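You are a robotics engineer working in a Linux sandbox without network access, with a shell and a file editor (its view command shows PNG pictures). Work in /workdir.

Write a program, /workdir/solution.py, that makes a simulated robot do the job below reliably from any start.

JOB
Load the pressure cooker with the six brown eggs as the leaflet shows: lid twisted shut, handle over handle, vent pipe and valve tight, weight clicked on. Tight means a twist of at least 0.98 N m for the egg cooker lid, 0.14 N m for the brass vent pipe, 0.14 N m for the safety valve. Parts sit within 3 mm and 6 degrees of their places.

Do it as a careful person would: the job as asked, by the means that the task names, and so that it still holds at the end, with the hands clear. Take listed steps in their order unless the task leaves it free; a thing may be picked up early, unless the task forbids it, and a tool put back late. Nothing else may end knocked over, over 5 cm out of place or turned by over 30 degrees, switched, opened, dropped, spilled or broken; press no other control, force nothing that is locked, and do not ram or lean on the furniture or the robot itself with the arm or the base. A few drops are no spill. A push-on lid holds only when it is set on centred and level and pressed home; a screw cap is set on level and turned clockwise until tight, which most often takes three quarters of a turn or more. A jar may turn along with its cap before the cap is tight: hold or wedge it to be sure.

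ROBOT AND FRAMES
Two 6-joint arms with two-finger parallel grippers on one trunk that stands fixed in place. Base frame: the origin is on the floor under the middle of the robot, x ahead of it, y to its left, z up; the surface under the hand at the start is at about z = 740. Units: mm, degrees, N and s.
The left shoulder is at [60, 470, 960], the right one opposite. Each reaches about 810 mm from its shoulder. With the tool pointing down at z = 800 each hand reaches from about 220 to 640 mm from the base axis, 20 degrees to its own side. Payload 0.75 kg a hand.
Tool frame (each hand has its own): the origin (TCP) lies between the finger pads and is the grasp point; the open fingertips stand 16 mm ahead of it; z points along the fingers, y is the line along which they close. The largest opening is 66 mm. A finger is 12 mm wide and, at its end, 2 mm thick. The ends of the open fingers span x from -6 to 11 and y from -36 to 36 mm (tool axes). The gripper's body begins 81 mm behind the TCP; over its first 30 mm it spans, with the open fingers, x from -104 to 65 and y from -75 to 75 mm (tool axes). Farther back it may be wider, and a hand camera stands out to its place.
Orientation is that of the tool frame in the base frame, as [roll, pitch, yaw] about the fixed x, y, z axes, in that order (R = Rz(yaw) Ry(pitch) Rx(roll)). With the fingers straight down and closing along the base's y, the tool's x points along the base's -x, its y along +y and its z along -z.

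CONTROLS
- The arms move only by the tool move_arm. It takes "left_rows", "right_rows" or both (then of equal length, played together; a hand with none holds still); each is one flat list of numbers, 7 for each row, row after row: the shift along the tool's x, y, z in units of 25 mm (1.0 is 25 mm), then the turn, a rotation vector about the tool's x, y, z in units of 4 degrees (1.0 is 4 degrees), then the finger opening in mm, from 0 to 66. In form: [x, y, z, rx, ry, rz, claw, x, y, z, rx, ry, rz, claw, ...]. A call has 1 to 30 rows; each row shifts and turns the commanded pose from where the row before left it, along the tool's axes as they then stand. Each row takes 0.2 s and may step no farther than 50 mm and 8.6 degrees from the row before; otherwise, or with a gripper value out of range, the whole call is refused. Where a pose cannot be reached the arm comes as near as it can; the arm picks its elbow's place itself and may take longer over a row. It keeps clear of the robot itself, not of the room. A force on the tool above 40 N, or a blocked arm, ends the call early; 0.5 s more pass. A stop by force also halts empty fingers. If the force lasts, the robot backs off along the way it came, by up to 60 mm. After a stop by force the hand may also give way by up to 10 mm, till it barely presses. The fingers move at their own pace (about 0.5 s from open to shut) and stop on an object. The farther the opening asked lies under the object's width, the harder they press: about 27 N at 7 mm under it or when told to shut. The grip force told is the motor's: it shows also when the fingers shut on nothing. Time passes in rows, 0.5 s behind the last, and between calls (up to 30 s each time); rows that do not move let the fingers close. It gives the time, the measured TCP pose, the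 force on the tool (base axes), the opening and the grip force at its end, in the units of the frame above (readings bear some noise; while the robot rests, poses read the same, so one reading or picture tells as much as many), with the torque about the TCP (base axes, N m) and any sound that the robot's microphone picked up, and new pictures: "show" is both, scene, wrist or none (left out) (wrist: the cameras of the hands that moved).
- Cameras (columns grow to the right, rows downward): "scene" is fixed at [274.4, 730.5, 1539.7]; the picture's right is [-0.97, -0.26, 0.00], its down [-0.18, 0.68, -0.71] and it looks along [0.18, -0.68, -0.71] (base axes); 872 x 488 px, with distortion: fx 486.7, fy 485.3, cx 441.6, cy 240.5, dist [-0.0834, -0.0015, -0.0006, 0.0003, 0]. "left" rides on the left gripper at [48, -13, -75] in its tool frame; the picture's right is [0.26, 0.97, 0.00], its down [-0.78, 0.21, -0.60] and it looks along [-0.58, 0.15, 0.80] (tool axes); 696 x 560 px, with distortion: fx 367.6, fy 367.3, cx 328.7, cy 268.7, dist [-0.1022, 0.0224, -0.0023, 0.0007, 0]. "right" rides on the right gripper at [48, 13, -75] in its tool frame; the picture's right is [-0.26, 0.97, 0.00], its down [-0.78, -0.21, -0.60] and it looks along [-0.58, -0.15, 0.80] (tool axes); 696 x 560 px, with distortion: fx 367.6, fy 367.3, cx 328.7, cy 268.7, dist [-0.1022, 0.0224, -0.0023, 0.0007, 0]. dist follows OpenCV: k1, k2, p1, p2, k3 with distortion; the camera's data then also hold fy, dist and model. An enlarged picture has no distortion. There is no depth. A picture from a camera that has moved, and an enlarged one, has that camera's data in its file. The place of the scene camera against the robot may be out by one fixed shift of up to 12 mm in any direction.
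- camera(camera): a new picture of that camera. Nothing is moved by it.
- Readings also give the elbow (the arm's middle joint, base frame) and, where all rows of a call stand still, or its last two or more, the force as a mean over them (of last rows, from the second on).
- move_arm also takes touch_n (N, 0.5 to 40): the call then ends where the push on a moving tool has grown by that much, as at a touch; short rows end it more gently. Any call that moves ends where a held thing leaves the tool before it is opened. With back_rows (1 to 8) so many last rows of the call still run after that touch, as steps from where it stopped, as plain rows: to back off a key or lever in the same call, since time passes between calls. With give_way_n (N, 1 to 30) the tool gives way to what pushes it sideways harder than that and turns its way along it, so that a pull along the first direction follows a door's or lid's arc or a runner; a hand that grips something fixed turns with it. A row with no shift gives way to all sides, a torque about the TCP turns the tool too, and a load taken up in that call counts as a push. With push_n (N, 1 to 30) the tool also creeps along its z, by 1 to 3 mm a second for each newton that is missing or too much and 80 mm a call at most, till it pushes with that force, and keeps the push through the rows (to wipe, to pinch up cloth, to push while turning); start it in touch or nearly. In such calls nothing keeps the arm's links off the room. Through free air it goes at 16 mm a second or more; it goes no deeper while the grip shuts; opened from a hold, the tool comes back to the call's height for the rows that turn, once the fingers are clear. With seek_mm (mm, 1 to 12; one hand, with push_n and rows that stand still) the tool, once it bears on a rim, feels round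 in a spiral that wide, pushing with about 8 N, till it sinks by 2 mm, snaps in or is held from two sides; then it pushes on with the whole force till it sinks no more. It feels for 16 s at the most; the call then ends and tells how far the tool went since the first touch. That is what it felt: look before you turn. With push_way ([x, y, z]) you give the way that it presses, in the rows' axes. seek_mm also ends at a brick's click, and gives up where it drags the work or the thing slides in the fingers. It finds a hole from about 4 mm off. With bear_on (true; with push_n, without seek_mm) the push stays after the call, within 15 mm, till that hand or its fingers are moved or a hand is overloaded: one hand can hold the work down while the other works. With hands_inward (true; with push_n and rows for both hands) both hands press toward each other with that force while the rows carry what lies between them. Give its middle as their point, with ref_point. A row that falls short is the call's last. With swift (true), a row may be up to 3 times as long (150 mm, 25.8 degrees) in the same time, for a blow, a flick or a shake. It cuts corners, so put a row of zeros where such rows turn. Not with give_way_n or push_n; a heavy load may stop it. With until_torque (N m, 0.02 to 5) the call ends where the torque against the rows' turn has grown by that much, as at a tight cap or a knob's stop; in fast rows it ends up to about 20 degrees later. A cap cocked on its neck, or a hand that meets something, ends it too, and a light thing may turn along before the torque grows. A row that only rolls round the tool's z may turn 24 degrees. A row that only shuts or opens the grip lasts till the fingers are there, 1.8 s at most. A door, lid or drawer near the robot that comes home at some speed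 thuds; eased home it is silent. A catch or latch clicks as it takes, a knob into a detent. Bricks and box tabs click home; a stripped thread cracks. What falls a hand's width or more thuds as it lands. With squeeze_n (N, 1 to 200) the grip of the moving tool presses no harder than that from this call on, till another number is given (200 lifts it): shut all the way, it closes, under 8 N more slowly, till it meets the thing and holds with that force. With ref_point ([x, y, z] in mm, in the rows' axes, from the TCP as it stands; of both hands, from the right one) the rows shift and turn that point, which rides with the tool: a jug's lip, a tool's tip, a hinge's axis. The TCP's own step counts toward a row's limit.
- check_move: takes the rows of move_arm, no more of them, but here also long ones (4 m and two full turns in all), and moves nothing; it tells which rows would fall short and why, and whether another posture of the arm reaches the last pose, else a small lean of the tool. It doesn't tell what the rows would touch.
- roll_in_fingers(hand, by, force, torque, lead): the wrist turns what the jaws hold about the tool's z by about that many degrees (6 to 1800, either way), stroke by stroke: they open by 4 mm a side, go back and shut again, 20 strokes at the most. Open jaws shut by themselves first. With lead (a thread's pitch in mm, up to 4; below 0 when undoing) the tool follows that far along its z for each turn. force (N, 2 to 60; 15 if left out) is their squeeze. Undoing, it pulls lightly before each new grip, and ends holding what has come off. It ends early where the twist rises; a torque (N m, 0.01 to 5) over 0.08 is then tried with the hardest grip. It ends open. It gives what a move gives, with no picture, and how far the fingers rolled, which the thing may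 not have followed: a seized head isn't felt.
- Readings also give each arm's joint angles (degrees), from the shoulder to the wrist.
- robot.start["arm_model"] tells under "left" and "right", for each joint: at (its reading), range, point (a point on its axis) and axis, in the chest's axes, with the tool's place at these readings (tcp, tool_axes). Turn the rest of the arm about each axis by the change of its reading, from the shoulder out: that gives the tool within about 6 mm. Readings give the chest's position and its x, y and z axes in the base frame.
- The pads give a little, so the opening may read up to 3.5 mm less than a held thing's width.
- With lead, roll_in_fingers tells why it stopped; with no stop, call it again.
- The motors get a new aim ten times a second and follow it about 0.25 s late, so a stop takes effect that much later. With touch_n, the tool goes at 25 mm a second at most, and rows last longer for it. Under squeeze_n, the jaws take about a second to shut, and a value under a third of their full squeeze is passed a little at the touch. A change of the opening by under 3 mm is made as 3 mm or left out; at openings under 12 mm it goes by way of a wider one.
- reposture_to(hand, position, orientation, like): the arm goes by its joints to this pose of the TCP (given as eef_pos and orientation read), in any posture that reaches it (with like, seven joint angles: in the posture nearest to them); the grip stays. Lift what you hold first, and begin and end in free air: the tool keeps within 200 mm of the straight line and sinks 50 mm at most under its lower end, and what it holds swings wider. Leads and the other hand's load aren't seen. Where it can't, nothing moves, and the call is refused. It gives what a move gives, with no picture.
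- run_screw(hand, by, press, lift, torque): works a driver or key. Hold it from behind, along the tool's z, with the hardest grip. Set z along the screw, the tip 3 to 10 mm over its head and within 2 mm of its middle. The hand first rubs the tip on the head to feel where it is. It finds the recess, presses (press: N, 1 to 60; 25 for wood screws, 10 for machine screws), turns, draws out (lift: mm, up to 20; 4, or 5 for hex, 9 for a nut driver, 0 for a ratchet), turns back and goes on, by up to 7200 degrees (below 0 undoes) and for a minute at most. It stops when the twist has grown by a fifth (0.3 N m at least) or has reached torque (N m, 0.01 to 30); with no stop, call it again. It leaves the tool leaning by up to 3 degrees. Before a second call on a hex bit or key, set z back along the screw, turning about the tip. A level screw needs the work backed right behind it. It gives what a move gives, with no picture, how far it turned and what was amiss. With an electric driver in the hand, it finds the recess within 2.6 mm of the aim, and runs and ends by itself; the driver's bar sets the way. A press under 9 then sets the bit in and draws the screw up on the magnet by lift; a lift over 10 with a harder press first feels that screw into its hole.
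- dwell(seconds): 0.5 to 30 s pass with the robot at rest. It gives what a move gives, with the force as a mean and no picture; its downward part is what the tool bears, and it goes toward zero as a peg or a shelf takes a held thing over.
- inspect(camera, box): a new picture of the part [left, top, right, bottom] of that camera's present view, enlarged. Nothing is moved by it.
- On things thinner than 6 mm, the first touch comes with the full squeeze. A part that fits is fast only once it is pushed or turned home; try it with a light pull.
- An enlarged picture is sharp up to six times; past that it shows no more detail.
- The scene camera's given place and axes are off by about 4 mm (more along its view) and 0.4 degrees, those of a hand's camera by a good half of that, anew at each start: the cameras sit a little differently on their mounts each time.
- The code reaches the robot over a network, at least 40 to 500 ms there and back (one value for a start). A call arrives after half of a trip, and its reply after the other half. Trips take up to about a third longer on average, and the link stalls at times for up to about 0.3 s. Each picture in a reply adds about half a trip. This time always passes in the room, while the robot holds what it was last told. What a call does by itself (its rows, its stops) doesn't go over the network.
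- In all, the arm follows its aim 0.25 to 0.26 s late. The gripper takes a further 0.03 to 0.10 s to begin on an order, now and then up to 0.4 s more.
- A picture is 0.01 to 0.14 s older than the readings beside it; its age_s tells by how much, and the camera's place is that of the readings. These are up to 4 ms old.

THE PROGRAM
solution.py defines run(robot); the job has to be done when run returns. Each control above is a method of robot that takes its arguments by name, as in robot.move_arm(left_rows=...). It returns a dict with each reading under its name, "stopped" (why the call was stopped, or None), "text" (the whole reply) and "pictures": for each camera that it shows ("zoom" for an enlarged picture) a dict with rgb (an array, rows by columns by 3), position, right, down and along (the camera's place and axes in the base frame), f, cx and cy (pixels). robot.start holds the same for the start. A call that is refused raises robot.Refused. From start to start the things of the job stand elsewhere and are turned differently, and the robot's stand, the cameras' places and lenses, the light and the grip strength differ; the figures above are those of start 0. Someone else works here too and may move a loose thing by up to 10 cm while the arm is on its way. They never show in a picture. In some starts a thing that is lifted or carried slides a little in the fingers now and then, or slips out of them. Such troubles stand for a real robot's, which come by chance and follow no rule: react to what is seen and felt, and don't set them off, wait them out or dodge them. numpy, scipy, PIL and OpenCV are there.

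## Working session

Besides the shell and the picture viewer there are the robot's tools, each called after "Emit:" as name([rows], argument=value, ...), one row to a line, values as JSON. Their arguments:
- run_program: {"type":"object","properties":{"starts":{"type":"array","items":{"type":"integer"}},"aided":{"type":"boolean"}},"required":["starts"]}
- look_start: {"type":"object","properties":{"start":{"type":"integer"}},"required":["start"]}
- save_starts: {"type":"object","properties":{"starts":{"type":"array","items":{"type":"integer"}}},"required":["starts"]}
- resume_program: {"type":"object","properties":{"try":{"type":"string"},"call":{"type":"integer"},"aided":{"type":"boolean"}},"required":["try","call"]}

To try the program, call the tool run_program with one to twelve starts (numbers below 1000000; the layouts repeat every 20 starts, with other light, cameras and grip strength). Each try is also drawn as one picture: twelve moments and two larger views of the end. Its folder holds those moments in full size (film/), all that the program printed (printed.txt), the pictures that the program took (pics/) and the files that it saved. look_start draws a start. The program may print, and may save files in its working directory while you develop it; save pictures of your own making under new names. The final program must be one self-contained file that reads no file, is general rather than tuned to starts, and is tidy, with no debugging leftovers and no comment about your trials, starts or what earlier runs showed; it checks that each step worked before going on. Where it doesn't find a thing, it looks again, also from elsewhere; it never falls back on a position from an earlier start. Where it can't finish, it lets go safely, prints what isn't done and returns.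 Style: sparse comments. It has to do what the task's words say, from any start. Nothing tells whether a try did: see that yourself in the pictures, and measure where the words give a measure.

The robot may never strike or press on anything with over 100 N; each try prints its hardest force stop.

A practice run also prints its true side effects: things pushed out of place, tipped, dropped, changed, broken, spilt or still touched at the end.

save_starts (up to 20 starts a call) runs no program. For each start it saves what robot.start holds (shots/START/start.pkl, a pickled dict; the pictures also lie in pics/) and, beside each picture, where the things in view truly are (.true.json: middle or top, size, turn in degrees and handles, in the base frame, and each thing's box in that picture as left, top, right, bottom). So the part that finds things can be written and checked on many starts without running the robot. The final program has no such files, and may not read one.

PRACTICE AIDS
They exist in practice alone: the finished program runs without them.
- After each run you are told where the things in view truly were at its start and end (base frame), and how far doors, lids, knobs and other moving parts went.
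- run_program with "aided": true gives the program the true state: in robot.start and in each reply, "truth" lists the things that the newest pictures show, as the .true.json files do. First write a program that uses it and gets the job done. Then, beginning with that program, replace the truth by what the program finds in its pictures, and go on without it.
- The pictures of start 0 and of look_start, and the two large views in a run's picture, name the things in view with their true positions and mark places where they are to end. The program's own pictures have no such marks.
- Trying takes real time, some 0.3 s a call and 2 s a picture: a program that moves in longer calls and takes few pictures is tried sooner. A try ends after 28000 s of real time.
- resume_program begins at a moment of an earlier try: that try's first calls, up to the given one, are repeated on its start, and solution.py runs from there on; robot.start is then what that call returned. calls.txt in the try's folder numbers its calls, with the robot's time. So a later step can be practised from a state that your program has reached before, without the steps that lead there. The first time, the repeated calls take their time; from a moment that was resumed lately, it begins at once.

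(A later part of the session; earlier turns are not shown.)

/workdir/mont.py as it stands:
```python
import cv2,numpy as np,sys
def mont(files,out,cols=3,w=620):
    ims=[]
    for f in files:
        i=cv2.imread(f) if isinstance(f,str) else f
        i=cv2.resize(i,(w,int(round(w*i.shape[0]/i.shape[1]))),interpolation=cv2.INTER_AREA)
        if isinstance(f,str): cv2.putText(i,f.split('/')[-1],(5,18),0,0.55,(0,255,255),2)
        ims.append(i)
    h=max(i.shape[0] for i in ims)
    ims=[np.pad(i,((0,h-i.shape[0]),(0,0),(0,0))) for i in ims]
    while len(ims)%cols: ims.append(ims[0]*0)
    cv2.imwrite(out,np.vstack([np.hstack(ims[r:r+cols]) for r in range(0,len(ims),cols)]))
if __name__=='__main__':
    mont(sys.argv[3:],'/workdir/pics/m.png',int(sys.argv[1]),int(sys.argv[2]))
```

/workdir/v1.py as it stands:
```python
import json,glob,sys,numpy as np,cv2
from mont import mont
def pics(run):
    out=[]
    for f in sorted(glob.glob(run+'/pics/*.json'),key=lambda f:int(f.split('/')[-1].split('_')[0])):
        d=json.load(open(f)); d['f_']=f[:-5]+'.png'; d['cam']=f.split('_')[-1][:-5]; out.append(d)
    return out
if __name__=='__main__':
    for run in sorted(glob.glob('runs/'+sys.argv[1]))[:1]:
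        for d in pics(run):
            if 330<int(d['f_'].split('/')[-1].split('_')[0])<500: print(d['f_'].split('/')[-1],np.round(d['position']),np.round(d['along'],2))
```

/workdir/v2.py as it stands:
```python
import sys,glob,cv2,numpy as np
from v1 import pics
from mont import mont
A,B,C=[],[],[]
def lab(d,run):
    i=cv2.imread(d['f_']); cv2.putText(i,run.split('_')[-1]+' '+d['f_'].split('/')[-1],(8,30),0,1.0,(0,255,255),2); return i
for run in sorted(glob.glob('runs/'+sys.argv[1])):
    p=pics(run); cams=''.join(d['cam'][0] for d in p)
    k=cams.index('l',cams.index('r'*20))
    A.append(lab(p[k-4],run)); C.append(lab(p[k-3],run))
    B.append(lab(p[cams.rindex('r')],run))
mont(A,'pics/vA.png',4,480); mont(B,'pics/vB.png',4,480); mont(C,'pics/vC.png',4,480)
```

View /workdir/pics/vA.png

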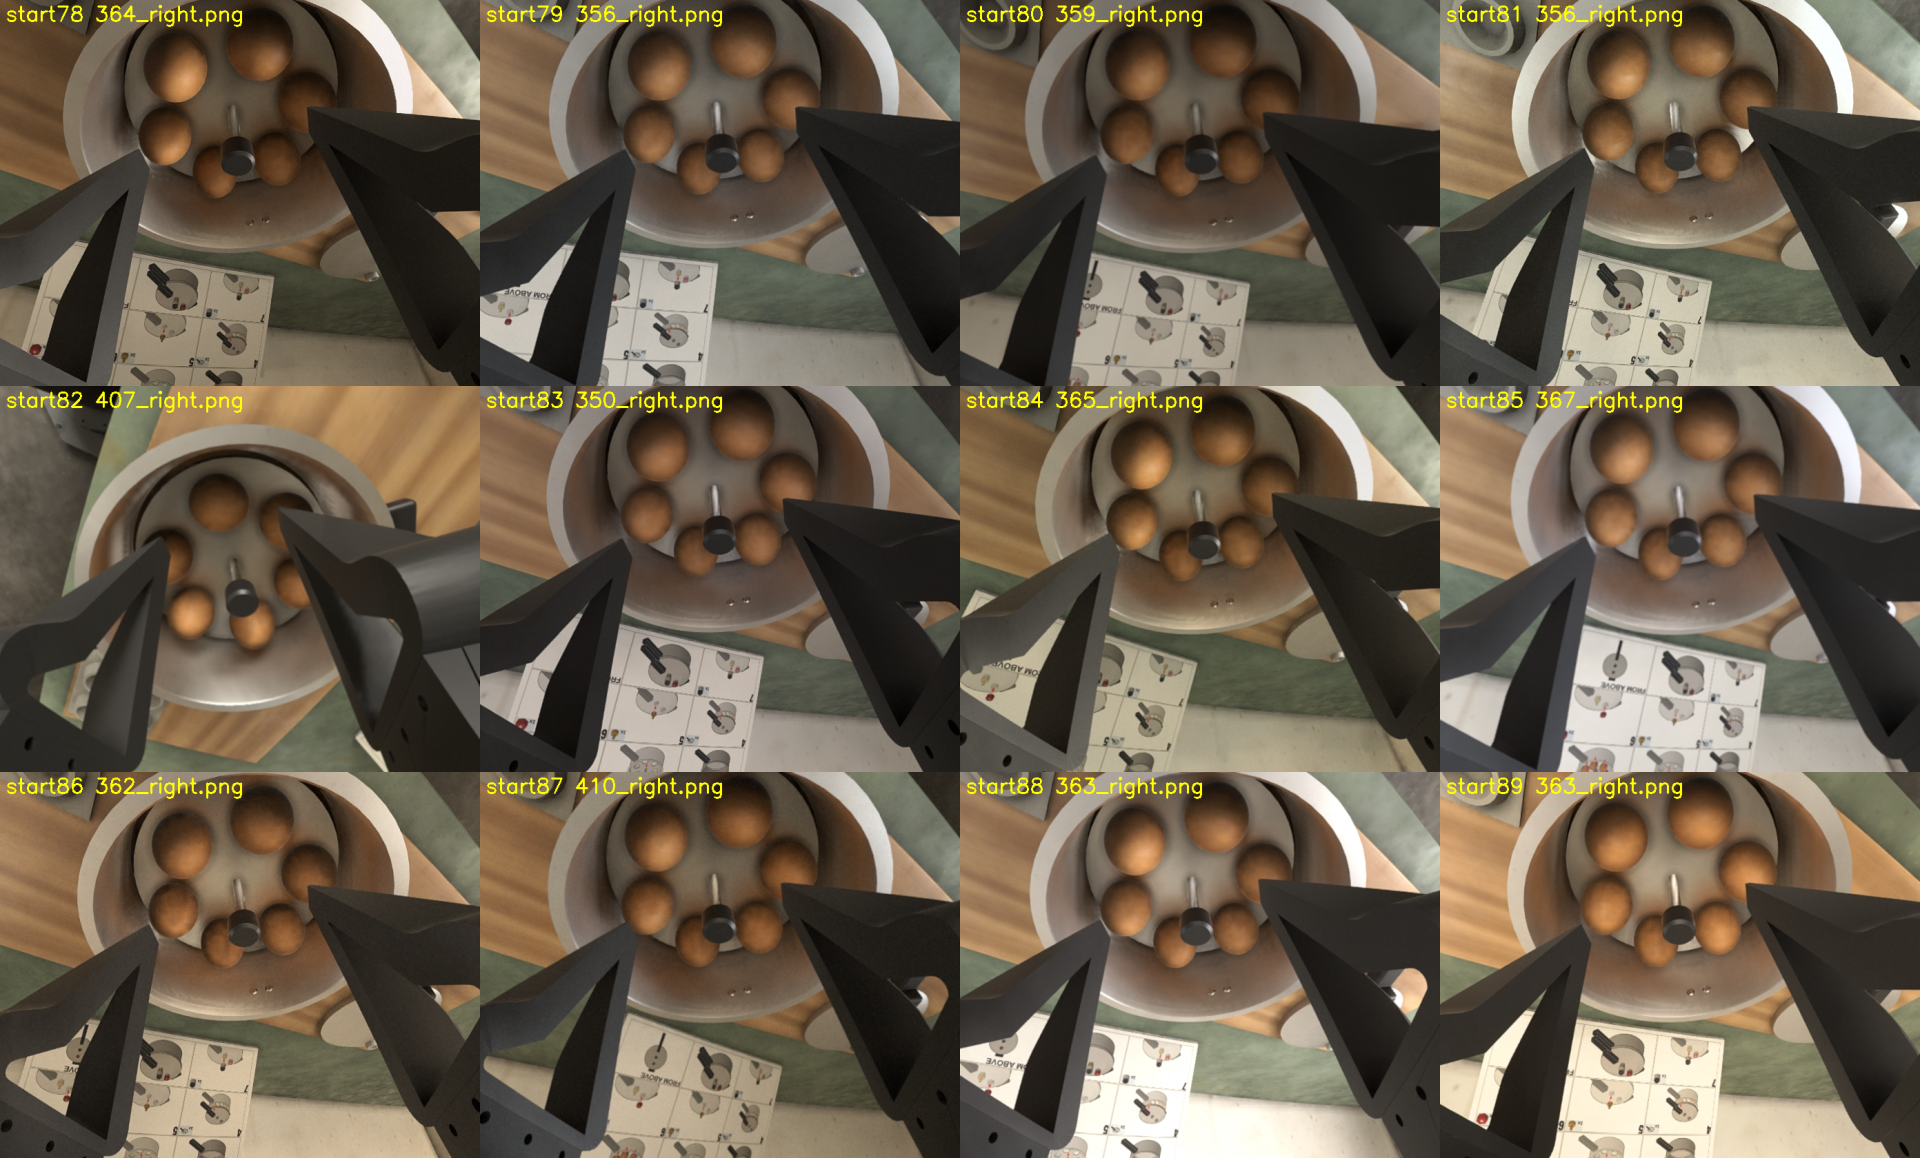

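View /workdir/pics/vB.png

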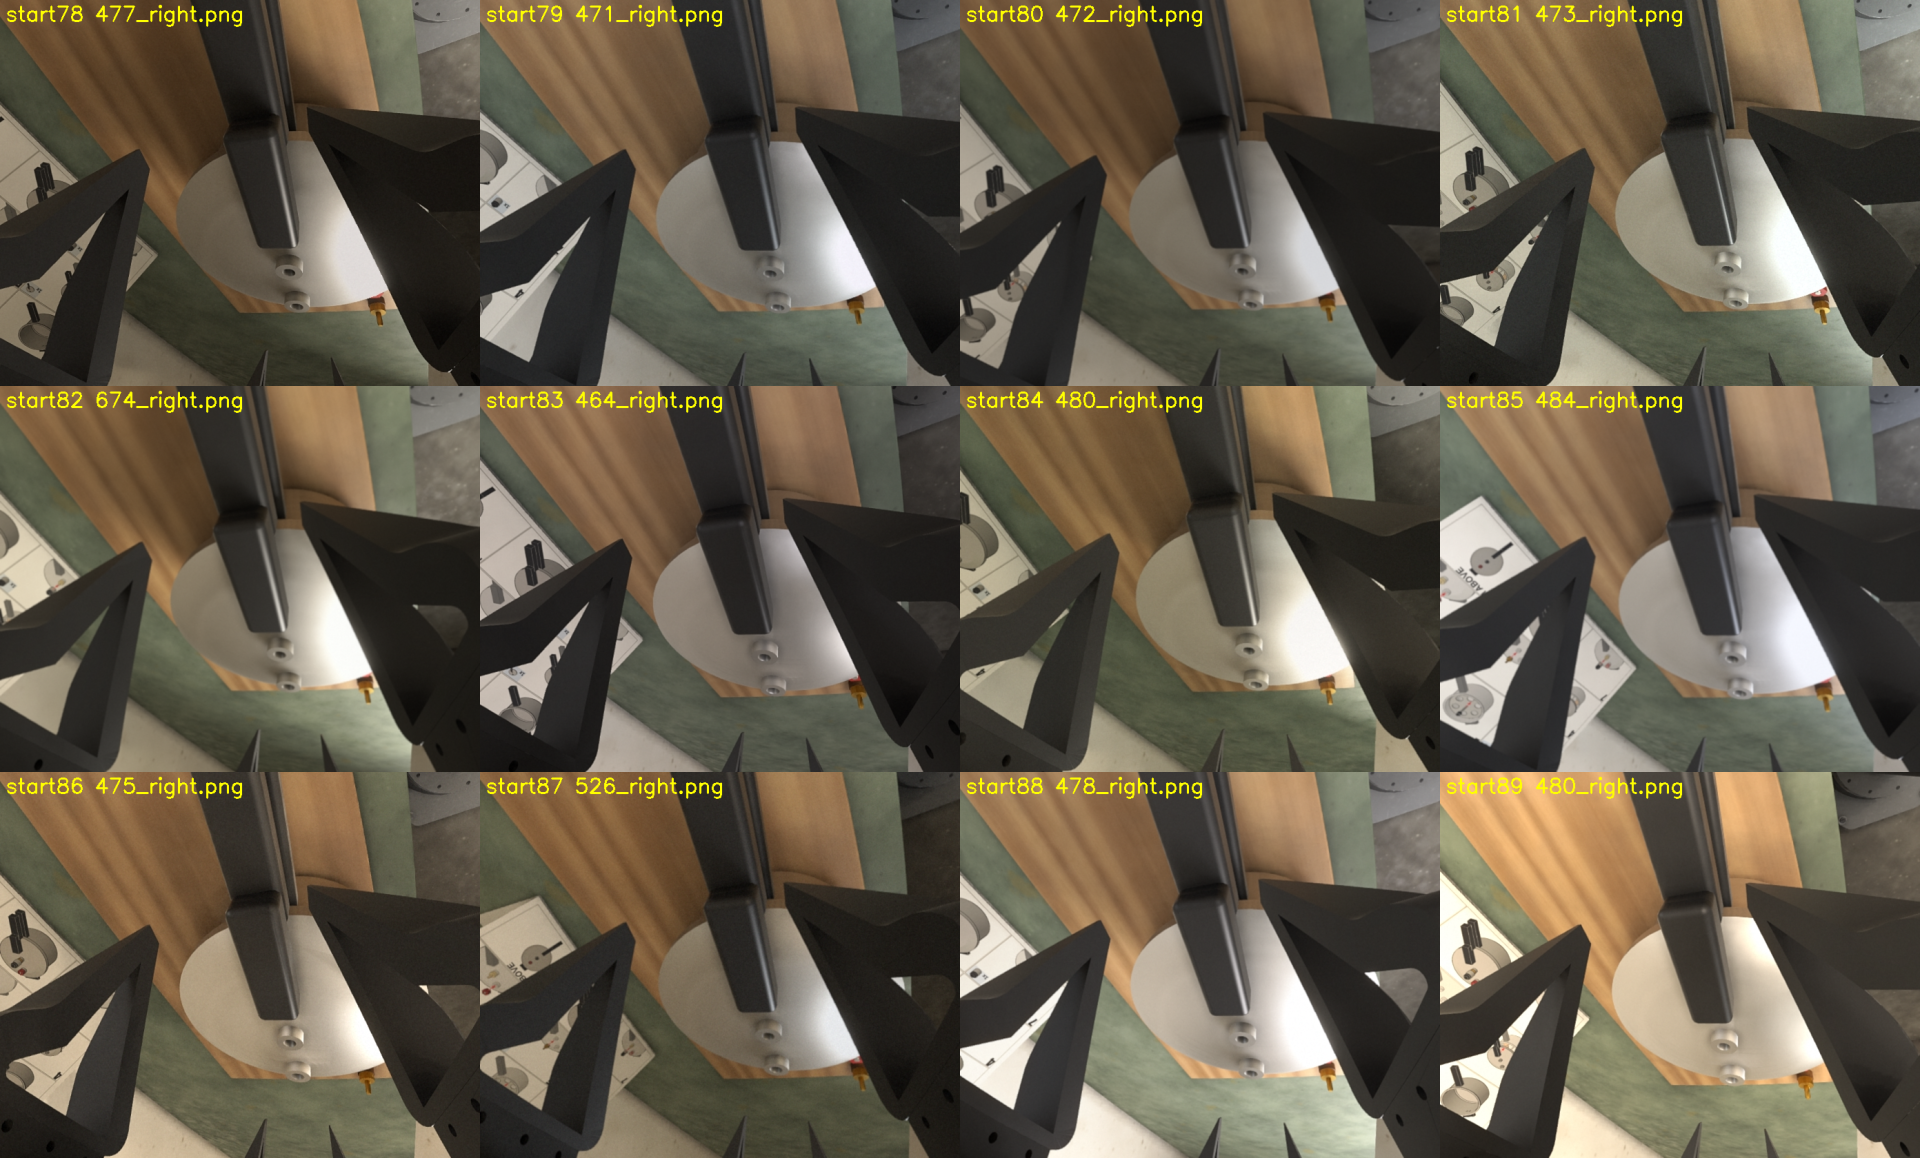

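```bash
cd /workdir; python3 - <<'E'
from v1 import pics
import numpy as np
for run,a,b in (('runs/060_start82',355,585),('runs/060_start87',350,425)):
    print(run)
    print('; '.join(f"{d['f_'].split('/')[-1][:5]} {np.round(d['position']).astype(int).tolist()}" for d in pics(run) if a<int(d['f_'].split('/')[-1].split('_')[0])<b))
E
cat src/e_arm.py
```

```text
runs/060_start82
368_r [351, -120, 978]; 370_r [537, -153, 968]; 373_r [354, -180, 967]; 375_r [429, -6, 967]; 378_r [390, -37, 960]; 380_r [390, -39, 919]; 390_r [389, -38, 918]; 393_r [383, -46, 933]; 407_r [383, -44, 976]; 409_r [401, -134, 997]; 411_r [402, -135, 956]; 422_r [399, -137, 915]; 424_l [335, 221, 1086]; 428_r [395, -146, 910]; 429_r [395, -146, 910]; 438_l [336, 219, 1087]; 440_r [395, -141, 1014]; 448_r [537, -152, 962]; 451_r [355, -178, 963]; 453_r [428, -6, 964]; 456_r [380, -45, 960]; 458_r [381, -43, 921]; 473_r [374, -39, 920]; 478_r [354, -55, 926]; 482_r [385, -382, 921]; 484_r [386, -371, 895]; 502_r [339, -401, 1079]; 503_z [339, -401, 1079]; 505_r [416, -504, 968]; 509_r [537, -151, 966]; 511_r [355, -178, 964]; 514_r [428, -6, 965]; 517_r [438, -365, 957]; 519_r [439, -363, 919]; 529_r [439, -364, 920]; 533_r [385, -41, 976]; 535_r [385, -42, 931]; 551_r [386, -40, 976]; 560_r [539, -151, 963]; 562_r [354, -180, 962]; 565_r [428, -6, 966]; 567_r [266, -264, 982]; 569_r [270, -264, 942]; 580_l [543, 286, 944]; 582_l [545, 287, 908]
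runs/060_start87
357_r [353, -124, 981]; 359_r [539, -152, 970]; 362_r [360, -180, 969]; 364_r [427, -8, 967]; 367_r [387, -39, 963]; 369_r [387, -40, 923]; 379_r [386, -39, 920]; 382_r [382, -45, 934]; 398_r [382, -43, 978]; 408_r [537, -150, 965]; 410_r [360, -178, 966]; 412_r [428, -7, 965]; 415_r [276, -264, 989]; 417_r [276, -268, 944]
# ---------------------------------------------------------------- arms

class Arm:
    """Moves the true tool pose: allows for joint offsets, sag and the joints' dead band."""

    JOINTS = [0, 1, 3, 4, 5, 6]
    BAND = np.array([0.27, 0.85, 0.5, 0.17, 0.1, 0.34])
    WRIST_FRICTION = 0.09
    FLEX = np.array([1.0] * 3 + [0.2] * 3)
    NOISE = np.array([0.55] * 3 + [0.12] * 3)

    def __init__(self, robot, side, world):
        self.robot, self.side, self.world = robot, side, world
        start, model = robot.start, robot.start['arm_model'][side]
        chest = frame(start['chest position'], np.array(start['chest axes']).T)
        self.zero, self.limits, points, axes = (np.array(model[key], float)[self.JOINTS]
                                                for key in ('at', 'range', 'point', 'axis'))
        self.points = apply(chest, points)
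        self.axes = axes @ chest[:3, :3].T / norm(axes, axis=1)[:, None]
        self.tool = chest @ frame(model['tcp'], Rotation.from_matrix(np.array(model['tool_axes']).T).as_matrix())
        self.shoulder = self.points[1]
        self.hand = np.sign(self.shoulder[1])
        self.offset = world.add([1.2, 1.2, 1.2, 2.5, 1.5, 2.0])
        self.flex = world.add(self.FLEX)
        self.seat = world.add([2.2] * 3 + [0.3] * 3)
        self.reading, self.load, self.snapped = self.tool, None, False
        self.read(start)
        camera = start['pictures'][side]
        view = Rotation.from_matrix(np.array([camera['right'], camera['down'], camera['along']]).T).as_matrix()
        self.mount = inverse(self.reading) @ frame(camera['position'], view)
        self.focal, self.centre = camera['f'], np.array([camera['cx'], camera['cy']])
        self.size = np.array(camera['rgb'].shape[1::-1])
        self.jaws = Thing(world, 'fingers', [])
        self.jaws.put(self.pose, 0, 0, 0, 0, self)
        self.jaws.shown, self.opening = False, 66.0
        self.drift = np.r_[0, -0.5, 0, -0.5, 0, 0, self.BAND]
        self.drift_cover = np.diag(np.r_[np.full(6, 0.4), 0.25 * self.BAND] ** 2)
        self.command, self.slack, self.synced = self.reading, np.zeros(6), True
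        self.drags = [4.0]
        world.arms.append(self)

    def forward(self, q):
        """Tool pose and Jacobian."""
        chain, axes, points = np.eye(4), np.empty((6, 3)), np.empty((6, 3))
        for j in range(6):
            axes[j], points[j] = chain[:3, :3] @ self.axes[j], apply(chain, self.points[j])
            turn = rot(self.axes[j] * (q[j] - self.zero[j]))
            chain = chain @ frame(self.points[j] - turn @ self.points[j], turn)
        pose = chain @ self.tool
        return pose, np.vstack([np.radians(np.cross(axes, pose[:3, 3] - points)).T, axes.T])

    def solve(self, pose, q):
        for _ in range(30):
            reached, jacobian = self.forward(q)
            error = between(reached, pose)
            if np.abs(error).max() < 0.02:
                return q
            step = np.linalg.solve(jacobian.T @ jacobian + 1e-4 * np.eye(6), jacobian.T @ error)
            q = q + step * min(1, 25 / np.abs(step).max())
        return None

    def posture(self, pose, margin=0.0):
        """Joint readings that put the true tool at `pose` with the elbow up, or None."""
        wrist = apply(pose, [0, 0, -200]) - self.shoulder
        if not 200 < norm(wrist) < 600 - margin:
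            return None
        pose = nudged(pose, -self.world.state[self.flex])
        outward = bearing(wrist)
        seed = np.array([-self.hand * outward, 20, 90, 0, 70, self.hand * wrap(bearing(-pose[:3, 0]) - outward)])
        q = self.solve(pose, seed)
        if q is None:
            return None
        q = wrap(q - self.world.state[self.offset])
        inside = np.all((q > self.limits[:, 0] + 3) & (q < self.limits[:, 1] - 3))
        return q if inside and q[2] > 15 and q[4] > 15 and abs(q[3]) < 80 else None

    def read(self, reply):
        key = self.side + '_'
        axes = Rotation.from_euler('xyz', reply[key + 'orientation'], degrees=True).as_matrix()
        before, self.reading = self.reading, frame(reply[key + 'eef_pos'], axes)
        way = between(before, self.reading)
        self.world.reset(self.flex, self.FLEX, np.exp(-(norm(way[:3]) + 2 * norm(way[3:])) / 400))
        joints = np.array(reply[key + 'joint angles'], float)[self.JOINTS]
        refined = self.solve(self.reading, joints)
        self.q = joints if refined is None or np.abs(refined - joints).max() > 1 else refined
        self.gap, self.force = reply[key + 'finger_gap'], np.array(reply[key + 'force'])
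        self.moment = np.array(reply[key + 'moment'])
        self.reply = reply  # dev
        self.snapped = self.snapped or 'snap' in reply['text'].partition('heard:')[2]

    def linked(self):
        """True tool pose, and how it depends on the filter's state."""
        state = self.world.state
        pose, jacobian = self.forward(self.q + state[self.offset])
        link = np.zeros((6, len(state)))
        link[:, self.offset], link[:, self.flex] = jacobian, np.eye(6)
        return nudged(pose, state[self.flex]), link

    @property
    def pose(self):
        return self.linked()[0]

    @property
    def place(self):
        return self.pose[:3, 3]

    def camera_seat(self):
        return nudged(self.mount, self.world.state[self.seat])

    @property
    def camera(self):
        return self.pose @ self.camera_seat()

    def picture(self):
        """A new picture with the fingers masked. They also show how the camera sits."""
        picture = Picture(self.robot.camera(camera=self.side)['pictures'][self.side])
        if self.gap > 62 and not self.load:
            self.jaws.shape = [Wire(on_finger(edge, side, self.gap), closed=False)
                               for edge in FINGER_EDGES for side in (1, -1)]
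            self.world.track(self, self.jaws, picture, 0.8)
        return self.masked(picture)

    def enlargement(self, place, pixels_per_mm=2.6):
        seen = apply(inverse(self.camera), place)
        half = self.size / 2 * min(0.95, self.focal / seen[2] / pixels_per_mm)
        middle = np.clip(self.centre + self.focal * seen[:2] / seen[2], half, self.size - 1 - half)
        box = [int(v) for v in (*(middle - half), *(middle + half))]
        return self.masked(Picture(self.robot.inspect(camera=self.side, box=box)['pictures']['zoom']))

    def masked(self, picture):
        for piece in FINGER_BULK:
            for side in (1, -1):
                picture.block(apply(inverse(self.camera_seat()), on_finger(piece, side, self.gap)))
        return picture

    def learn(self, command, travel):
        """Updates sag and dead band from how far the joints stopped short of their command."""
        back = inverse(self.forward(self.q)[1])
        field = np.minimum(travel / 120 + 0.03, 3) * np.array([1.3] * 3 + [0.2] * 3) ** 2
        keep = np.r_[np.ones(6), np.full(6, np.exp(-travel / 600))]
        self.drift[6:] = self.BAND + keep[6:] * (self.drift[6:] - self.BAND)
        self.drift_cover *= np.outer(keep, keep)
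        self.drift_cover[:6, :6] += back * field @ back.T
        self.drift_cover[6:, 6:] += np.diag((1 - keep[6:] ** 2) * (0.25 * self.BAND) ** 2)
        link = np.hstack([np.eye(6), np.diag(self.slack)])
        noise = back * self.NOISE ** 2 @ back.T + np.diag((self.BAND * (np.abs(self.slack) < 1)) ** 2)
        gain = self.drift_cover @ link.T @ inverse(link @ self.drift_cover @ link.T + noise)
        self.drift += gain @ (command - self.q - link @ self.drift)
        self.drift_cover -= gain @ link @ self.drift_cover

    def loosen(self, degrees):
        self.drift_cover[:6, :6] += np.diag((degrees * np.array([0.2, 1, 1, 0.7, 0.7, 0.2])) ** 2)

    def aim(self, q):
        return q + self.drift[:6] + self.drift[6:] * self.slack

    def resync(self):
        """The robot has set its own aim: the next free move tells where that lies."""
        self.command, self.slack, self.synced = self.reading, np.zeros(6), False

    def send(self, poses, **options):
        """Plays commanded poses. True if the call ran through."""
        for first in range(0, len(poses), 30):
            rows, last = [], self.command
            for pose in poses[first:first + 30]:
                step = both(last[:3, :3].T) @ between(last, pose)
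                rows += [*(step[:3] / 25), *(step[3:] / 4), self.opening]
                last = pose
            reply = self.robot.move_arm(**{self.side + '_rows': [float(v) for v in rows]}, **options)
            self.command = last
            for arm in self.world.arms:
                arm.read(reply)
            stopped = reply['stopped'] or 'out of reach' in reply['text']
            if stopped:
                self.resync()
            for arm in self.world.arms:
                if arm.load and not arm.holding:
                    raise Mishap(f'the {arm.load.name} slipped out')
            if stopped:
                return False
        return True

    @property
    def holding(self):
        return self.gap > self.held_gap - 5

    @property
    def support(self):
        """Upward force on the hand beyond the friction of a descent."""
        return self.force[2] - np.percentile(self.drags[-9:], 70)

    def follow(self, path, touch=None, **options):
        """Takes the joints along `path`. With `touch`, False if that many newtons hold the hand up."""
        poses, last, start = [self.command], self.q, self.reading
        for q in path:
            self.slack = np.clip(self.slack + (q - last) / 0.12, -1, 1)
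            poses, last = poses + in_steps(poses[-1], self.forward(self.aim(q))[0]), q
        through = self.send(poses[1:], **options)
        if not through and touch is None:
            raise Mishap(f'the {self.side} arm was stopped on its way')
        end = self.forward(last)[0]
        way, self.lag = between(start, end), between(self.reading, end)
        if touch is None and self.force @ self.lag[:3] < -250:
            self.relax()
            raise Mishap(f'the {self.side} arm has met something')
        free = through and (touch is None or self.support < touch)
        if free and self.synced:
            self.learn(self.aim(last), norm(way[:3]) + 2 * norm(way[3:]))
            if way[2] < -2 * span(way) - 3 and (touch is None or self.support < 1):
                self.drags.append(self.force[2])
        elif free and touch is None:
            self.command, self.synced = self.forward(self.aim(self.q))[0], True
            self.loosen(0.2)
        return free

    def go(self, pose, speed=40.0, **options):
        """Moves the true tool in a straight line to `pose`, `speed` mm a row at most."""
        goal = self.posture(pose)
        if goal is None:
            raise Mishap(f'the {self.side} hand cannot reach {pose[:3, 3].round()}')
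        start, end = self.forward(self.q)[0], self.forward(goal)[0]
        via = [self.forward(self.q + (goal - self.q) * t)[0] for t in np.linspace(0, 1, 5)]
        turn = sum(norm(between(a, b)[3:]) for a, b in zip(via, via[1:]))
        count = int(1.25 * max(norm(end[:3, 3] - start[:3, 3]) / speed, turn / min(7.5, speed / 3))) + 1
        path = []
        for t in np.arange(1, count + 1) / count:
            t -= 0.04 * np.sin(2 * np.pi * t)
            q = self.q + (goal - self.q) * t
            on_line = self.solve(frame(start[:3, 3] * (1 - t) + end[:3, 3] * t, self.forward(q)[0][:3, :3]), q)
            path.append(q if on_line is None else on_line)
        return self.follow(path, **options)

    def haul(self, poses):
        """Goes through `poses` against the drag of what the hand pushes along."""
        path = [self.posture(pose) for pose in poses]
        if any(q is None for q in path):
            raise Mishap(f'the {self.side} hand cannot follow that path')
        self.follow(path, touch=-np.inf)

    def near(self, pose):
        """`pose`, drawn towards the shoulder as far as it takes to reach it."""
        for _ in range(20):
            if self.posture(pose, 4) is not None:
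                break
            pose = moved(pose, 8 * heading(bearing(self.shoulder - pose[:3, 3])))
        return pose

    def rise(self, height, speed=20.0):
        if height > 0:
            self.go(self.near(moved(self.pose, height * UP)), speed)

    def lower(self, pose, beyond=0.0, step=8.0, touch=3.0):
        """Comes straight down to `pose`, or `beyond` it, in short steps. False where it meets something."""
        height = self.place[2] - pose[2, 3]
        ups = np.linspace(height, -beyond, int(max(height + beyond, 0) / step) + 2)[1:]
        for count, up in enumerate([*ups, *[-beyond] * 3]):
            if count >= len(ups) and self.lag[2] > -2:
                break
            if not self.go(moved(pose, up * UP), 5, touch=touch):
                return False
        return True

    def settle(self, pose, tolerance=1.0):
        """Corrects until the tool stands at `pose`."""
        for _ in range(5):
            error = between(self.pose, pose)
            if span(error) < tolerance and abs(error[2]) < 1.5 * tolerance:
                return
            self.go(pose, 5)

    def relax(self, wait=0):
        """Takes the strain off the joints, so that the hand stays put when it lets go."""
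        self.slack = np.zeros(6)
        rest = self.forward(self.aim(self.q))[0] if self.synced else self.command
        self.send(in_steps(self.command, rest) + [rest] * wait)

    def strain(self, rise):
        """Aims so much higher while something may hold the hand. Returns how far it went."""
        before = self.place[2]
        self.go(moved(self.pose, rise * UP), touch=-np.inf)
        return self.place[2] - before

    def press(self, force):
        self.send([self.command] * 12, push_n=force)
        self.resync()

    def roll(self, angle, step=23.0, **options):
        """Turns the wrist alone, clockwise as the hand looks. False if the turn was stopped."""
        rows = int(abs(angle) / step) + 1
        self.slack[5] = -np.sign(angle)
        return self.send([self.command @ flat([0, 0, 0], angle * (k + 1) / rows) for k in range(rows)], **options)

    def wrench(self, angle):
        """Rolls on a little. Returns the torque that it takes."""
        self.slack[5] = -1
        self.send([self.command @ flat([0, 0, 0], angle)] * 5)
        return -self.moment @ self.pose[:3, 2] - self.WRIST_FRICTION

    def carrying(self, place, yaw):
        """The tool pose, with its -x along `yaw`, that holds the load upright at `place`."""
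        grip = inverse(self.load.local)
        return flat(place, yaw - bearing(-grip[:3, 0])) @ grip

    def bulk(self, gap):
        """Points all over the hand and its load, in tool axes."""
        load = [apply(self.load.local, solid.points[::3] * [part, part, 1])
                for solid in self.load.solids for part in np.linspace(0.5, 1, 6)] if self.load else []
        return np.vstack([hand_points(gap), *load])

    def take(self, thing):
        self.load, self.held_gap, self.empty_drags = thing, self.gap, self.drags
        self.drags = [np.median(self.drags[-9:]) - thing.burden]
        self.loosen(0.2 * thing.burden)

    def unload(self):
        self.loosen(0.2 * self.load.burden)
        self.load, self.drags = None, self.empty_drags

    def fingers(self, opening, rows=1, **options):
        self.opening = float(opening)
        self.send([self.command] * rows, **options)

    def shut(self, squeeze):
        self.fingers(0, squeeze_n=squeeze)
        for _ in range(4):
            before = self.gap
            self.fingers(0, 2)
            if abs(self.gap - before) < 0.4:
                break
```

```bash
cd /workdir; R=runs/060_start82/pics; S=runs/060_start87/pics; python3 mont.py 3 600 $R/370_right.png $R/373_right.png $R/375_right.png $R/448_right.png $R/451_right.png $R/453_right.png $R/560_right.png $R/562_right.png $R/565_right.png
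```

```text
(no output)
```

View /workdir/pics/m.png

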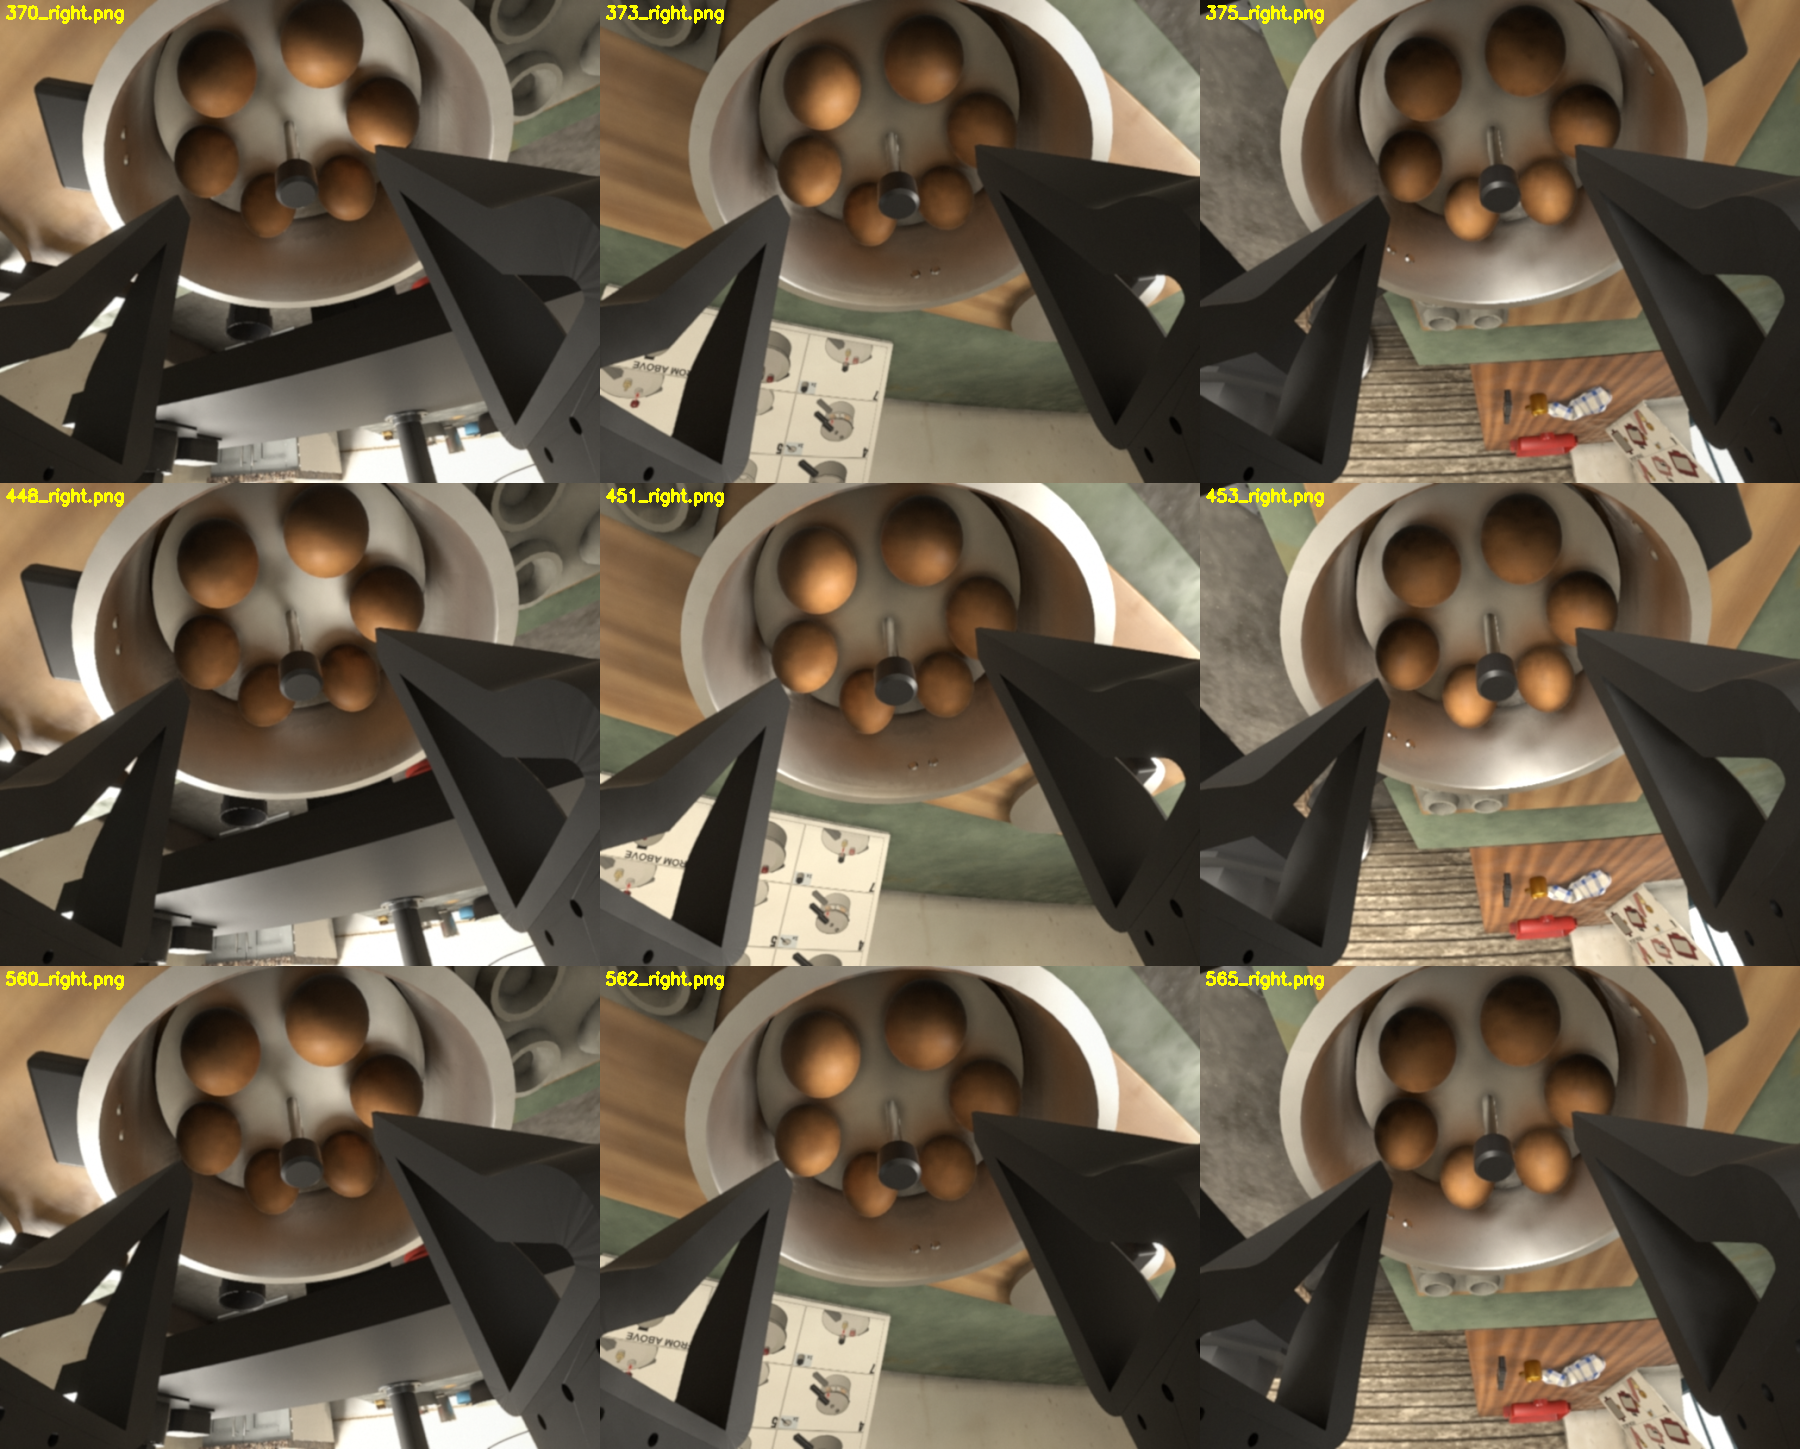

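```bash
cd /workdir; cat whole.py; cat dbg.py; cat t39.py
```

```text
import sys; sys.path.insert(0,'/workdir')
from dbg import *
def run(robot): main(robot,Job.work,Job)
"""development hooks: logging, drawing, checkpoints"""
import sys, os, io, time, pickle, numpy as np, cv2
sys.path.insert(0,'/workdir')
import core
from core import *
np.set_printoptions(suppress=True,precision=1,linewidth=220)
SHAPES=['POT','RACK','LID','EGG','PIPE','VALVE','WEIGHT','STAND']
class D: notes=True; jl=[]; n=0; calls=0; im=None; cell=None; verbose=True; robot=None; truth={}; draw=True; save=True; out='.'; lines=[]
class Pk(pickle.Pickler):
    def persistent_id(s,o):
        if isinstance(o,(Spy,Fake)): return ('robot',)
        if isinstance(o,Picture): return ('none',)
        if isinstance(o,list):
            for n in SHAPES:
                if o is getattr(core,n): return ('shape',n)
        if isinstance(o,Solid):
            for n in SHAPES:
                for i,p in enumerate(getattr(core,n)):
                    if o is p: return ('piece',n,i)
class Un(pickle.Unpickler):
    def persistent_load(s,p):
        if p[0]=='robot': return D.robot
        if p[0]=='none': return None
        return getattr(core,p[1]) if p[0]=='shape' else getattr(core,p[1])[min(p[2],len(getattr(core,p[1]))-1)]
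def dump(o,f):
    with open(f,'wb') as h: Pk(h).dump(o)
def load(f):
    with open(f,'rb') as h: return Un(h).load()
def true_pose(t):
    n=t['name']; c=np.array(t['centre'],float); a=t['yaw']+270; z=t['foot_top_z'][0]
    if 'pot' in n: return 'pot',np.r_[(c-48.5*heading(a))[:2],z],a
    if 'lid' in n: return 'lid',np.r_[(c-58.5*heading(a))[:2],z],a
    if 'rack' in n: return 'rack',np.r_[c[:2],z],t['yaw']
    if 'egg' in n: return 'egg',c,0
    if 'pipe' in n: return 'vent pipe',np.r_[c[:2],z+8],t['yaw']
    if 'valve' in n: return 'safety valve',np.r_[c[:2],z+8],t['yaw']
    if 'weight' in n: return 'weight',np.r_[c[:2],z],0
    return None,None,None
class Fake:
    def __init__(s,reply): s.reply=reply
    def camera(s,**k): return s.reply
class Spy:
    def __init__(s,robot): s.r=robot; s.start=robot.start; s.Refused=robot.Refused
    def __getattr__(s,name):
        f=getattr(s.r,name)
        def call(**k):
            r=f(**k); D.calls+=1
            extra=[l for l in r.get('text','').split('\n') if l and not l.startswith(('left_','right_','chest','clock','stops so far')) and 'joints allow a turn' not in l]
            if name!='camera' and (extra or r.get('stopped')): print(f'   [{D.calls}] {name}',{a:b for a,b in k.items() if 'rows' not in a},'|',r.get('stopped'),'|',' / '.join(extra)[:400])
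            if name=='camera' and k['camera']!='scene':
                flush(); D.n+=1; D.last=r
                if D.save: dump((D.cell,k['camera'],r),f'look{D.n:03d}.pkl')
                print(f'  look {D.n} [{D.calls}] {k["camera"]} at',getattr(D.cell,k['camera']).place)
            if name=='inspect' and D.cell.view is not None and 'Arm.enlargement' in str(sys._getframe(1).f_code.co_qualname):
                flush(); D.n+=1; dump((D.cell,k['camera'],r),f'look{D.n:03d}.pkl'); print(f'  look {D.n} [{D.calls}] zoom {k}')
            if 'truth' in r: D.truth=r['truth']
            return r
        return call
def flush():
    if D.im is not None: cv2.imwrite(f'{D.out}/look{D.n:03d}.jpg',D.im,[1,88])
    D.im=None
    if D.lines and D.verbose: print('     '+'; '.join(D.lines))
    D.lines=[]
def report(w,kind,arm,thing,pic,fit,ok):
    if D.im is None and D.draw: D.im=cv2.resize(pic.rgb[:,:,::-1],None,fx=1.5,fy=1.5,interpolation=cv2.INTER_CUBIC)
    if not fit.count or thing.name=='fingers' and ok and fit.surprise<1: return
    seen,match=fit_last[id(fit)] if id(fit) in fit_last else w.last
    px=(pic.pixels(seen)+.5)*1.5-.5
    if D.draw and (ok or kind=='track'):
        for p,m in zip(px,match): cv2.circle(D.im,tuple(np.rint(p*4).astype(int)),5,((0,255,0) if m else (255,0,0)) if ok else (0,0,255),-1,cv2.LINE_AA,2)
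        cv2.putText(D.im,f'{thing.name[:5]} {fit.share:.2f}/{fit.surprise:.0f}',tuple(np.clip(px.mean(0),10,1100).astype(int)),0,.45,(255,255,0) if ok else (0,0,255),1,cv2.LINE_AA)
    st=w.state; w.state=fit.state; p=thing.local if thing.carried else thing.pose; w.state=st
    txt=f'{"" if kind=="track" else "S:"}{"" if ok else "NO "}{thing.name} {fit.share:.2f}/{fit.surprise:.0f}/{fit.count}'
    if thing.name!='fingers' and (not thing.name.startswith('egg') or kind!='track' or thing.carried): txt+=f' {p[:3,3]}'+(f' {bearing(p[:3,0])%thing.period:.1f}' if thing.period else '')+(f' t{tilt(p):.1f}' if tilt(p)>.6 else '')
    if kind=='tumbled': txt+=f' axis {p[:3,2].round(2).tolist()} merits {sorted([round(float(m),2) for m,_ in w.fitted])[::-1][:5]}'
    if ok or kind!='search' or fit.share>.35: D.lines.append(txt)
fit_last={}
_fit=World.fit
def fit(w,*a,**k):
    r=_fit(w,*a,**k)
    if len(fit_last)>50: 
        for key in list(fit_last)[:30]: del fit_last[key]
    if r.count: fit_last[id(r)]=w.last
    return r
World.fit=fit; World.report=report
def status(c,truth=None):
    flush()
    T=[true_pose(t) for t in (truth or [])]
    for t in c.world.present():
        line=f'   {t.name:13s}{t.place} yaw {t.yaw%(t.period or 360):.1f} tilt {tilt(t.pose):.1f}'
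        m=[(norm(p-t.place),p,a) for n,p,a in T if n and t.name.startswith(n)]
        if m: _,p,a=min(m,key=lambda x:x[0]); line+=f'  err {t.place-p}'+(f' {wrap(t.yaw-a,t.period):.1f}' if t.period else '')
        print(line)
    for a in(c.left,c.right): print('  ',a.side,'off',c.world.state[a.offset].round(2).tolist(),'sd',np.sqrt(np.diag(c.world.cover)[a.offset]).round(2).tolist(),'seat',c.world.state[a.seat])
_follow=Arm.follow
def follow(a,path,touch=None,**k):
    flush(); q0=a.q.copy(); d0=a.drift.copy()
    try: return _follow(a,path,touch,**k)
    finally:
        cmd=a.solve(a.command,a.q)
        if cmd is not None:
            D.jl.append(dict(n=D.calls,side=a.side,q0=q0,q=a.q.copy(),path=np.array(path),cmd=cmd,slack=a.slack.copy(),drift=d0,F=a.force,M=a.moment,load=a.load and a.load.name,touch=touch,J=a.forward(a.q)[1]))
        print(f'   [{D.calls}] {a.side[0]} n{len(path)} at {a.place} lag {getattr(a,"lag",0)} F {a.force} M {a.moment.round(2).tolist()} gap {a.gap}'+('' if touch is None else f' supp {a.support:.1f}'))
Arm.follow=follow
_fingers=Arm.fingers
def fingers(a,o,*r,**k):
    flush(); _fingers(a,o,*r,**k); print(f'   [{D.calls}] {a.side[0]} fingers {o} {k} gap {a.gap} force {a.reply[a.side+"_gripper_force"]} at {a.place}')
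Arm.fingers=fingers
OUT=sys.stdout
def say(*a): print(*a); print(*a,file=OUT)
def truth(c,names=None):
    r=D.robot.camera(camera='scene'); flush()
    for t in r.get('truth',[]):
        n,p,a=true_pose(t)
        if n and (not names or n in names): print('   TRUTH',n,p,a%360,'tilt',t['tilt'],t['foot_top_z'],{k:v for k,v in t.items() if k not in('name','centre','size','yaw','tilt','foot_top_z','box')})
def note(c,tag,thing):
    flush(); line=f'   NOTE {tag}: {thing.name} est {thing.place} yaw {thing.yaw%360:.1f} tilt {tilt(thing.pose):.1f} {np.degrees(thing.pose[:2,2])}'
    if D.truth and D.notes:
        r=D.robot.camera(camera='scene'); T=[(norm(p-thing.place),p,a,t) for t in r['truth'] for n,p,a in [true_pose(t)] if n and thing.name.startswith(n)]
        if T: _,p,a,t=min(T,key=lambda x:x[0]); line+=f' | true {p} yaw {a%360:.0f} tilt {t["tilt"]} z {t["foot_top_z"]} '+str({k:v for k,v in t.items() if k not in('name','centre','size','yaw','tilt','foot_top_z','box')} or '')
    print(line)
Cell.note=note
def main(robot,f,cls,resume=None):
    import contextlib,traceback
    global OUT; OUT=sys.stdout
    with open('log.txt','w') as h, contextlib.redirect_stdout(h):
        t=time.time()
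        try: f(begin(robot,cls,resume))
        except Exception: flush(); say(traceback.format_exc()[-700:])
        pickle.dump(D.jl,open('jl.pkl','wb')); D.jl=[]
        flush(); say(f'calls {D.calls} looks {D.n} cpu {time.process_time():.0f} wall {time.time()-t:.0f}')
def begin(robot,cls=None,resume=None):
    D.robot=Spy(robot); D.truth=robot.start.get('truth'); D.n=0; D.calls=0; D.im=None; D.lines=[]
    if resume and 'look' in resume: D.cell=load(resume)[0]; D.n=int(resume[-7:-4])
    elif resume: D.cell,D.calls,D.n=load(resume)
    else: D.cell=cls(D.robot)
    return D.cell
def check(name):
    flush(); dump((D.cell,D.calls,D.n),f'ck_{name}.pkl'); print(f'== checkpoint {name} call {D.calls}')
def zoom(c,arm,place,half,name):
    r=D.robot.r.camera(camera=arm.side)['pictures'][arm.side] if not hasattr(D,'cam'+arm.side) else getattr(D,'cam'+arm.side)
    if not hasattr(D,'cam'+arm.side): D.calls+=1; setattr(D,'cam'+arm.side,r)
    p=apply(inverse(arm.camera),place); K=np.array([[r['f'],0,r['cx']],[0,r['fy'],r['cy']],[0,0,1]])
    u,v=cv2.projectPoints(p[None],np.zeros(3),np.zeros(3),K,np.array(r['dist'],float))[0].ravel(); h=half*r['f']/p[2]
    box=[int(max(0,u-h)),int(max(0,v-h)),int(min(695,u+h)),int(min(559,v+h))]
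    z=D.robot.inspect(camera=arm.side,box=box); pic=z['pictures']['zoom']
    cv2.imwrite(f'zoom_{name}.png',pic['rgb'][:,:,::-1]); dump((c,arm.side,z),f'zoom_{name}.pkl')
_roll=Arm.roll
def roll(a,deg,*r,**k):
    flush(); q=a.q[5]; ok=_roll(a,deg,*r,**k); cmd=a.solve(a.command,a.q)
    print(f'   [{D.calls}] roll {deg:.0f} {r} {k} ok {ok} turned {q-a.q[5]:.1f} q5 {a.q[5]:.1f} lag5 {cmd[5]-a.q[5]:.2f} M {a.moment.round(2).tolist()} F {a.force} gap {a.gap} grip {a.reply[a.side+"_gripper_force"]} at {a.place} t {a.reply["clock"]}')
    return ok
Arm.roll=roll

def mark(c,steps):
    c.done+=1; check(f'{c.done:02d}'); say(f'step {c.done} done at t={c.left.reply["clock"]:.0f}/{c.right.reply["clock"]:.0f} attempt {c.attempt}') if c.attempt or not steps else None
Job.mark=mark; Job.done=0; Job.upto=None
def loud(*a,**k):
    flush(); print(*a,**k)
    if sys.stdout is not OUT: print(f'[{D.calls}]',*a,**k,file=OUT)
core.print=loud
def upgrade(c):
    c.world.arms=[c.left,c.right]; c.world.__dict__.setdefault("dice",np.random.default_rng(0))
    for t in c.world.things:
        if t.name in("pot","lid","rack"): t.solids=[p for p in t.shape if isinstance(p,Solid)]
    return c
_load=load
def load(f):
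    o=_load(f); upgrade(o[0] if isinstance(o,tuple) else o); return o
def opened(c,a,o): flush(); print(f'   [{D.calls}] {a.side[0]} fingers {o} {{}} gap {a.gap} force 0 at {a.place}')
Cell.opened=opened
import glob,re,numpy as np
V=lambda s:np.array(s.split(),float)
rows=[];free=[]
for f in sorted(glob.glob('runs/056*/log.txt')+glob.glob('runs/049*/log.txt')+glob.glob('runs/046*/log.txt')):
    L=open(f).read().split('\n'); prev=None; k=0
    for i,l in enumerate(L):
        m=re.match(r'\s+\[\d+\] ([lr]) n\d+ at \[(.*?)\] lag \[(.*?)\] F \[(.*?)\].*?(supp (\S+))?$',l)
        if m: prev=(m[1],V(m[2]),V(m[3]),V(m[4]),float(m[6] or 0)); continue
        m=re.match(r'\s+\[\d+\] ([lr]) fingers (\d+) .* at \[(.*?)\]',l)
        if m and prev and prev[0]==m[1]:
            p=V(m[3]); sh=np.array([60,470 if m[1]=='l' else -470]); u=(p[:2]-sh)/np.linalg.norm(p[:2]-sh); t=np.array([-u[1],u[0]])
            j=p-prev[1]
            if m[2]=='48':
                nxt=[re.match(r'\s+\[\d+\] r n\d+ at \[(.*?)\]',x) for x in L[i+1:i+3]]
                tl=re.search(r'true.*tilt (\d+)',' '.join(x for x in L[i:i+8] if 'NOTE left' in x))
                hole=int(round((np.degrees(np.arctan2(p[1]+115,p[0]-445))-255)%360/60))%6
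                if nxt[0] and tl: rows.append((hole,prev[3][:2]@u,prev[3][:2]@t,prev[4],j[:2]@u,j[:2]@t,(V(nxt[0][1])-p)[:2]@u,(V(nxt[0][1])-p)[:2]@t,int(tl[1])))
            elif m[2]=='0' and m[1]=='l' and p[2]>930: free.append((prev[3][:2]@u,j[:2]@u,j[2]))
            prev=None
np.set_printoptions(suppress=True,precision=1,linewidth=200)
R=np.array(rows); print('hole Fr Ft supp jump_r jump_t rise_r rise_t tilt')
print(R[(R[:,8]>=3)|(abs(R[:,4])>1)][np.argsort(R[(R[:,8]>=3)|(abs(R[:,4])>1)][:,0],kind='stable')]); print(len(R))
for h in range(6): print(h,R[R[:,0]==h].mean(0)[1:],R[R[:,0]==h].std(0)[1:])
print(np.array(free).T)
```

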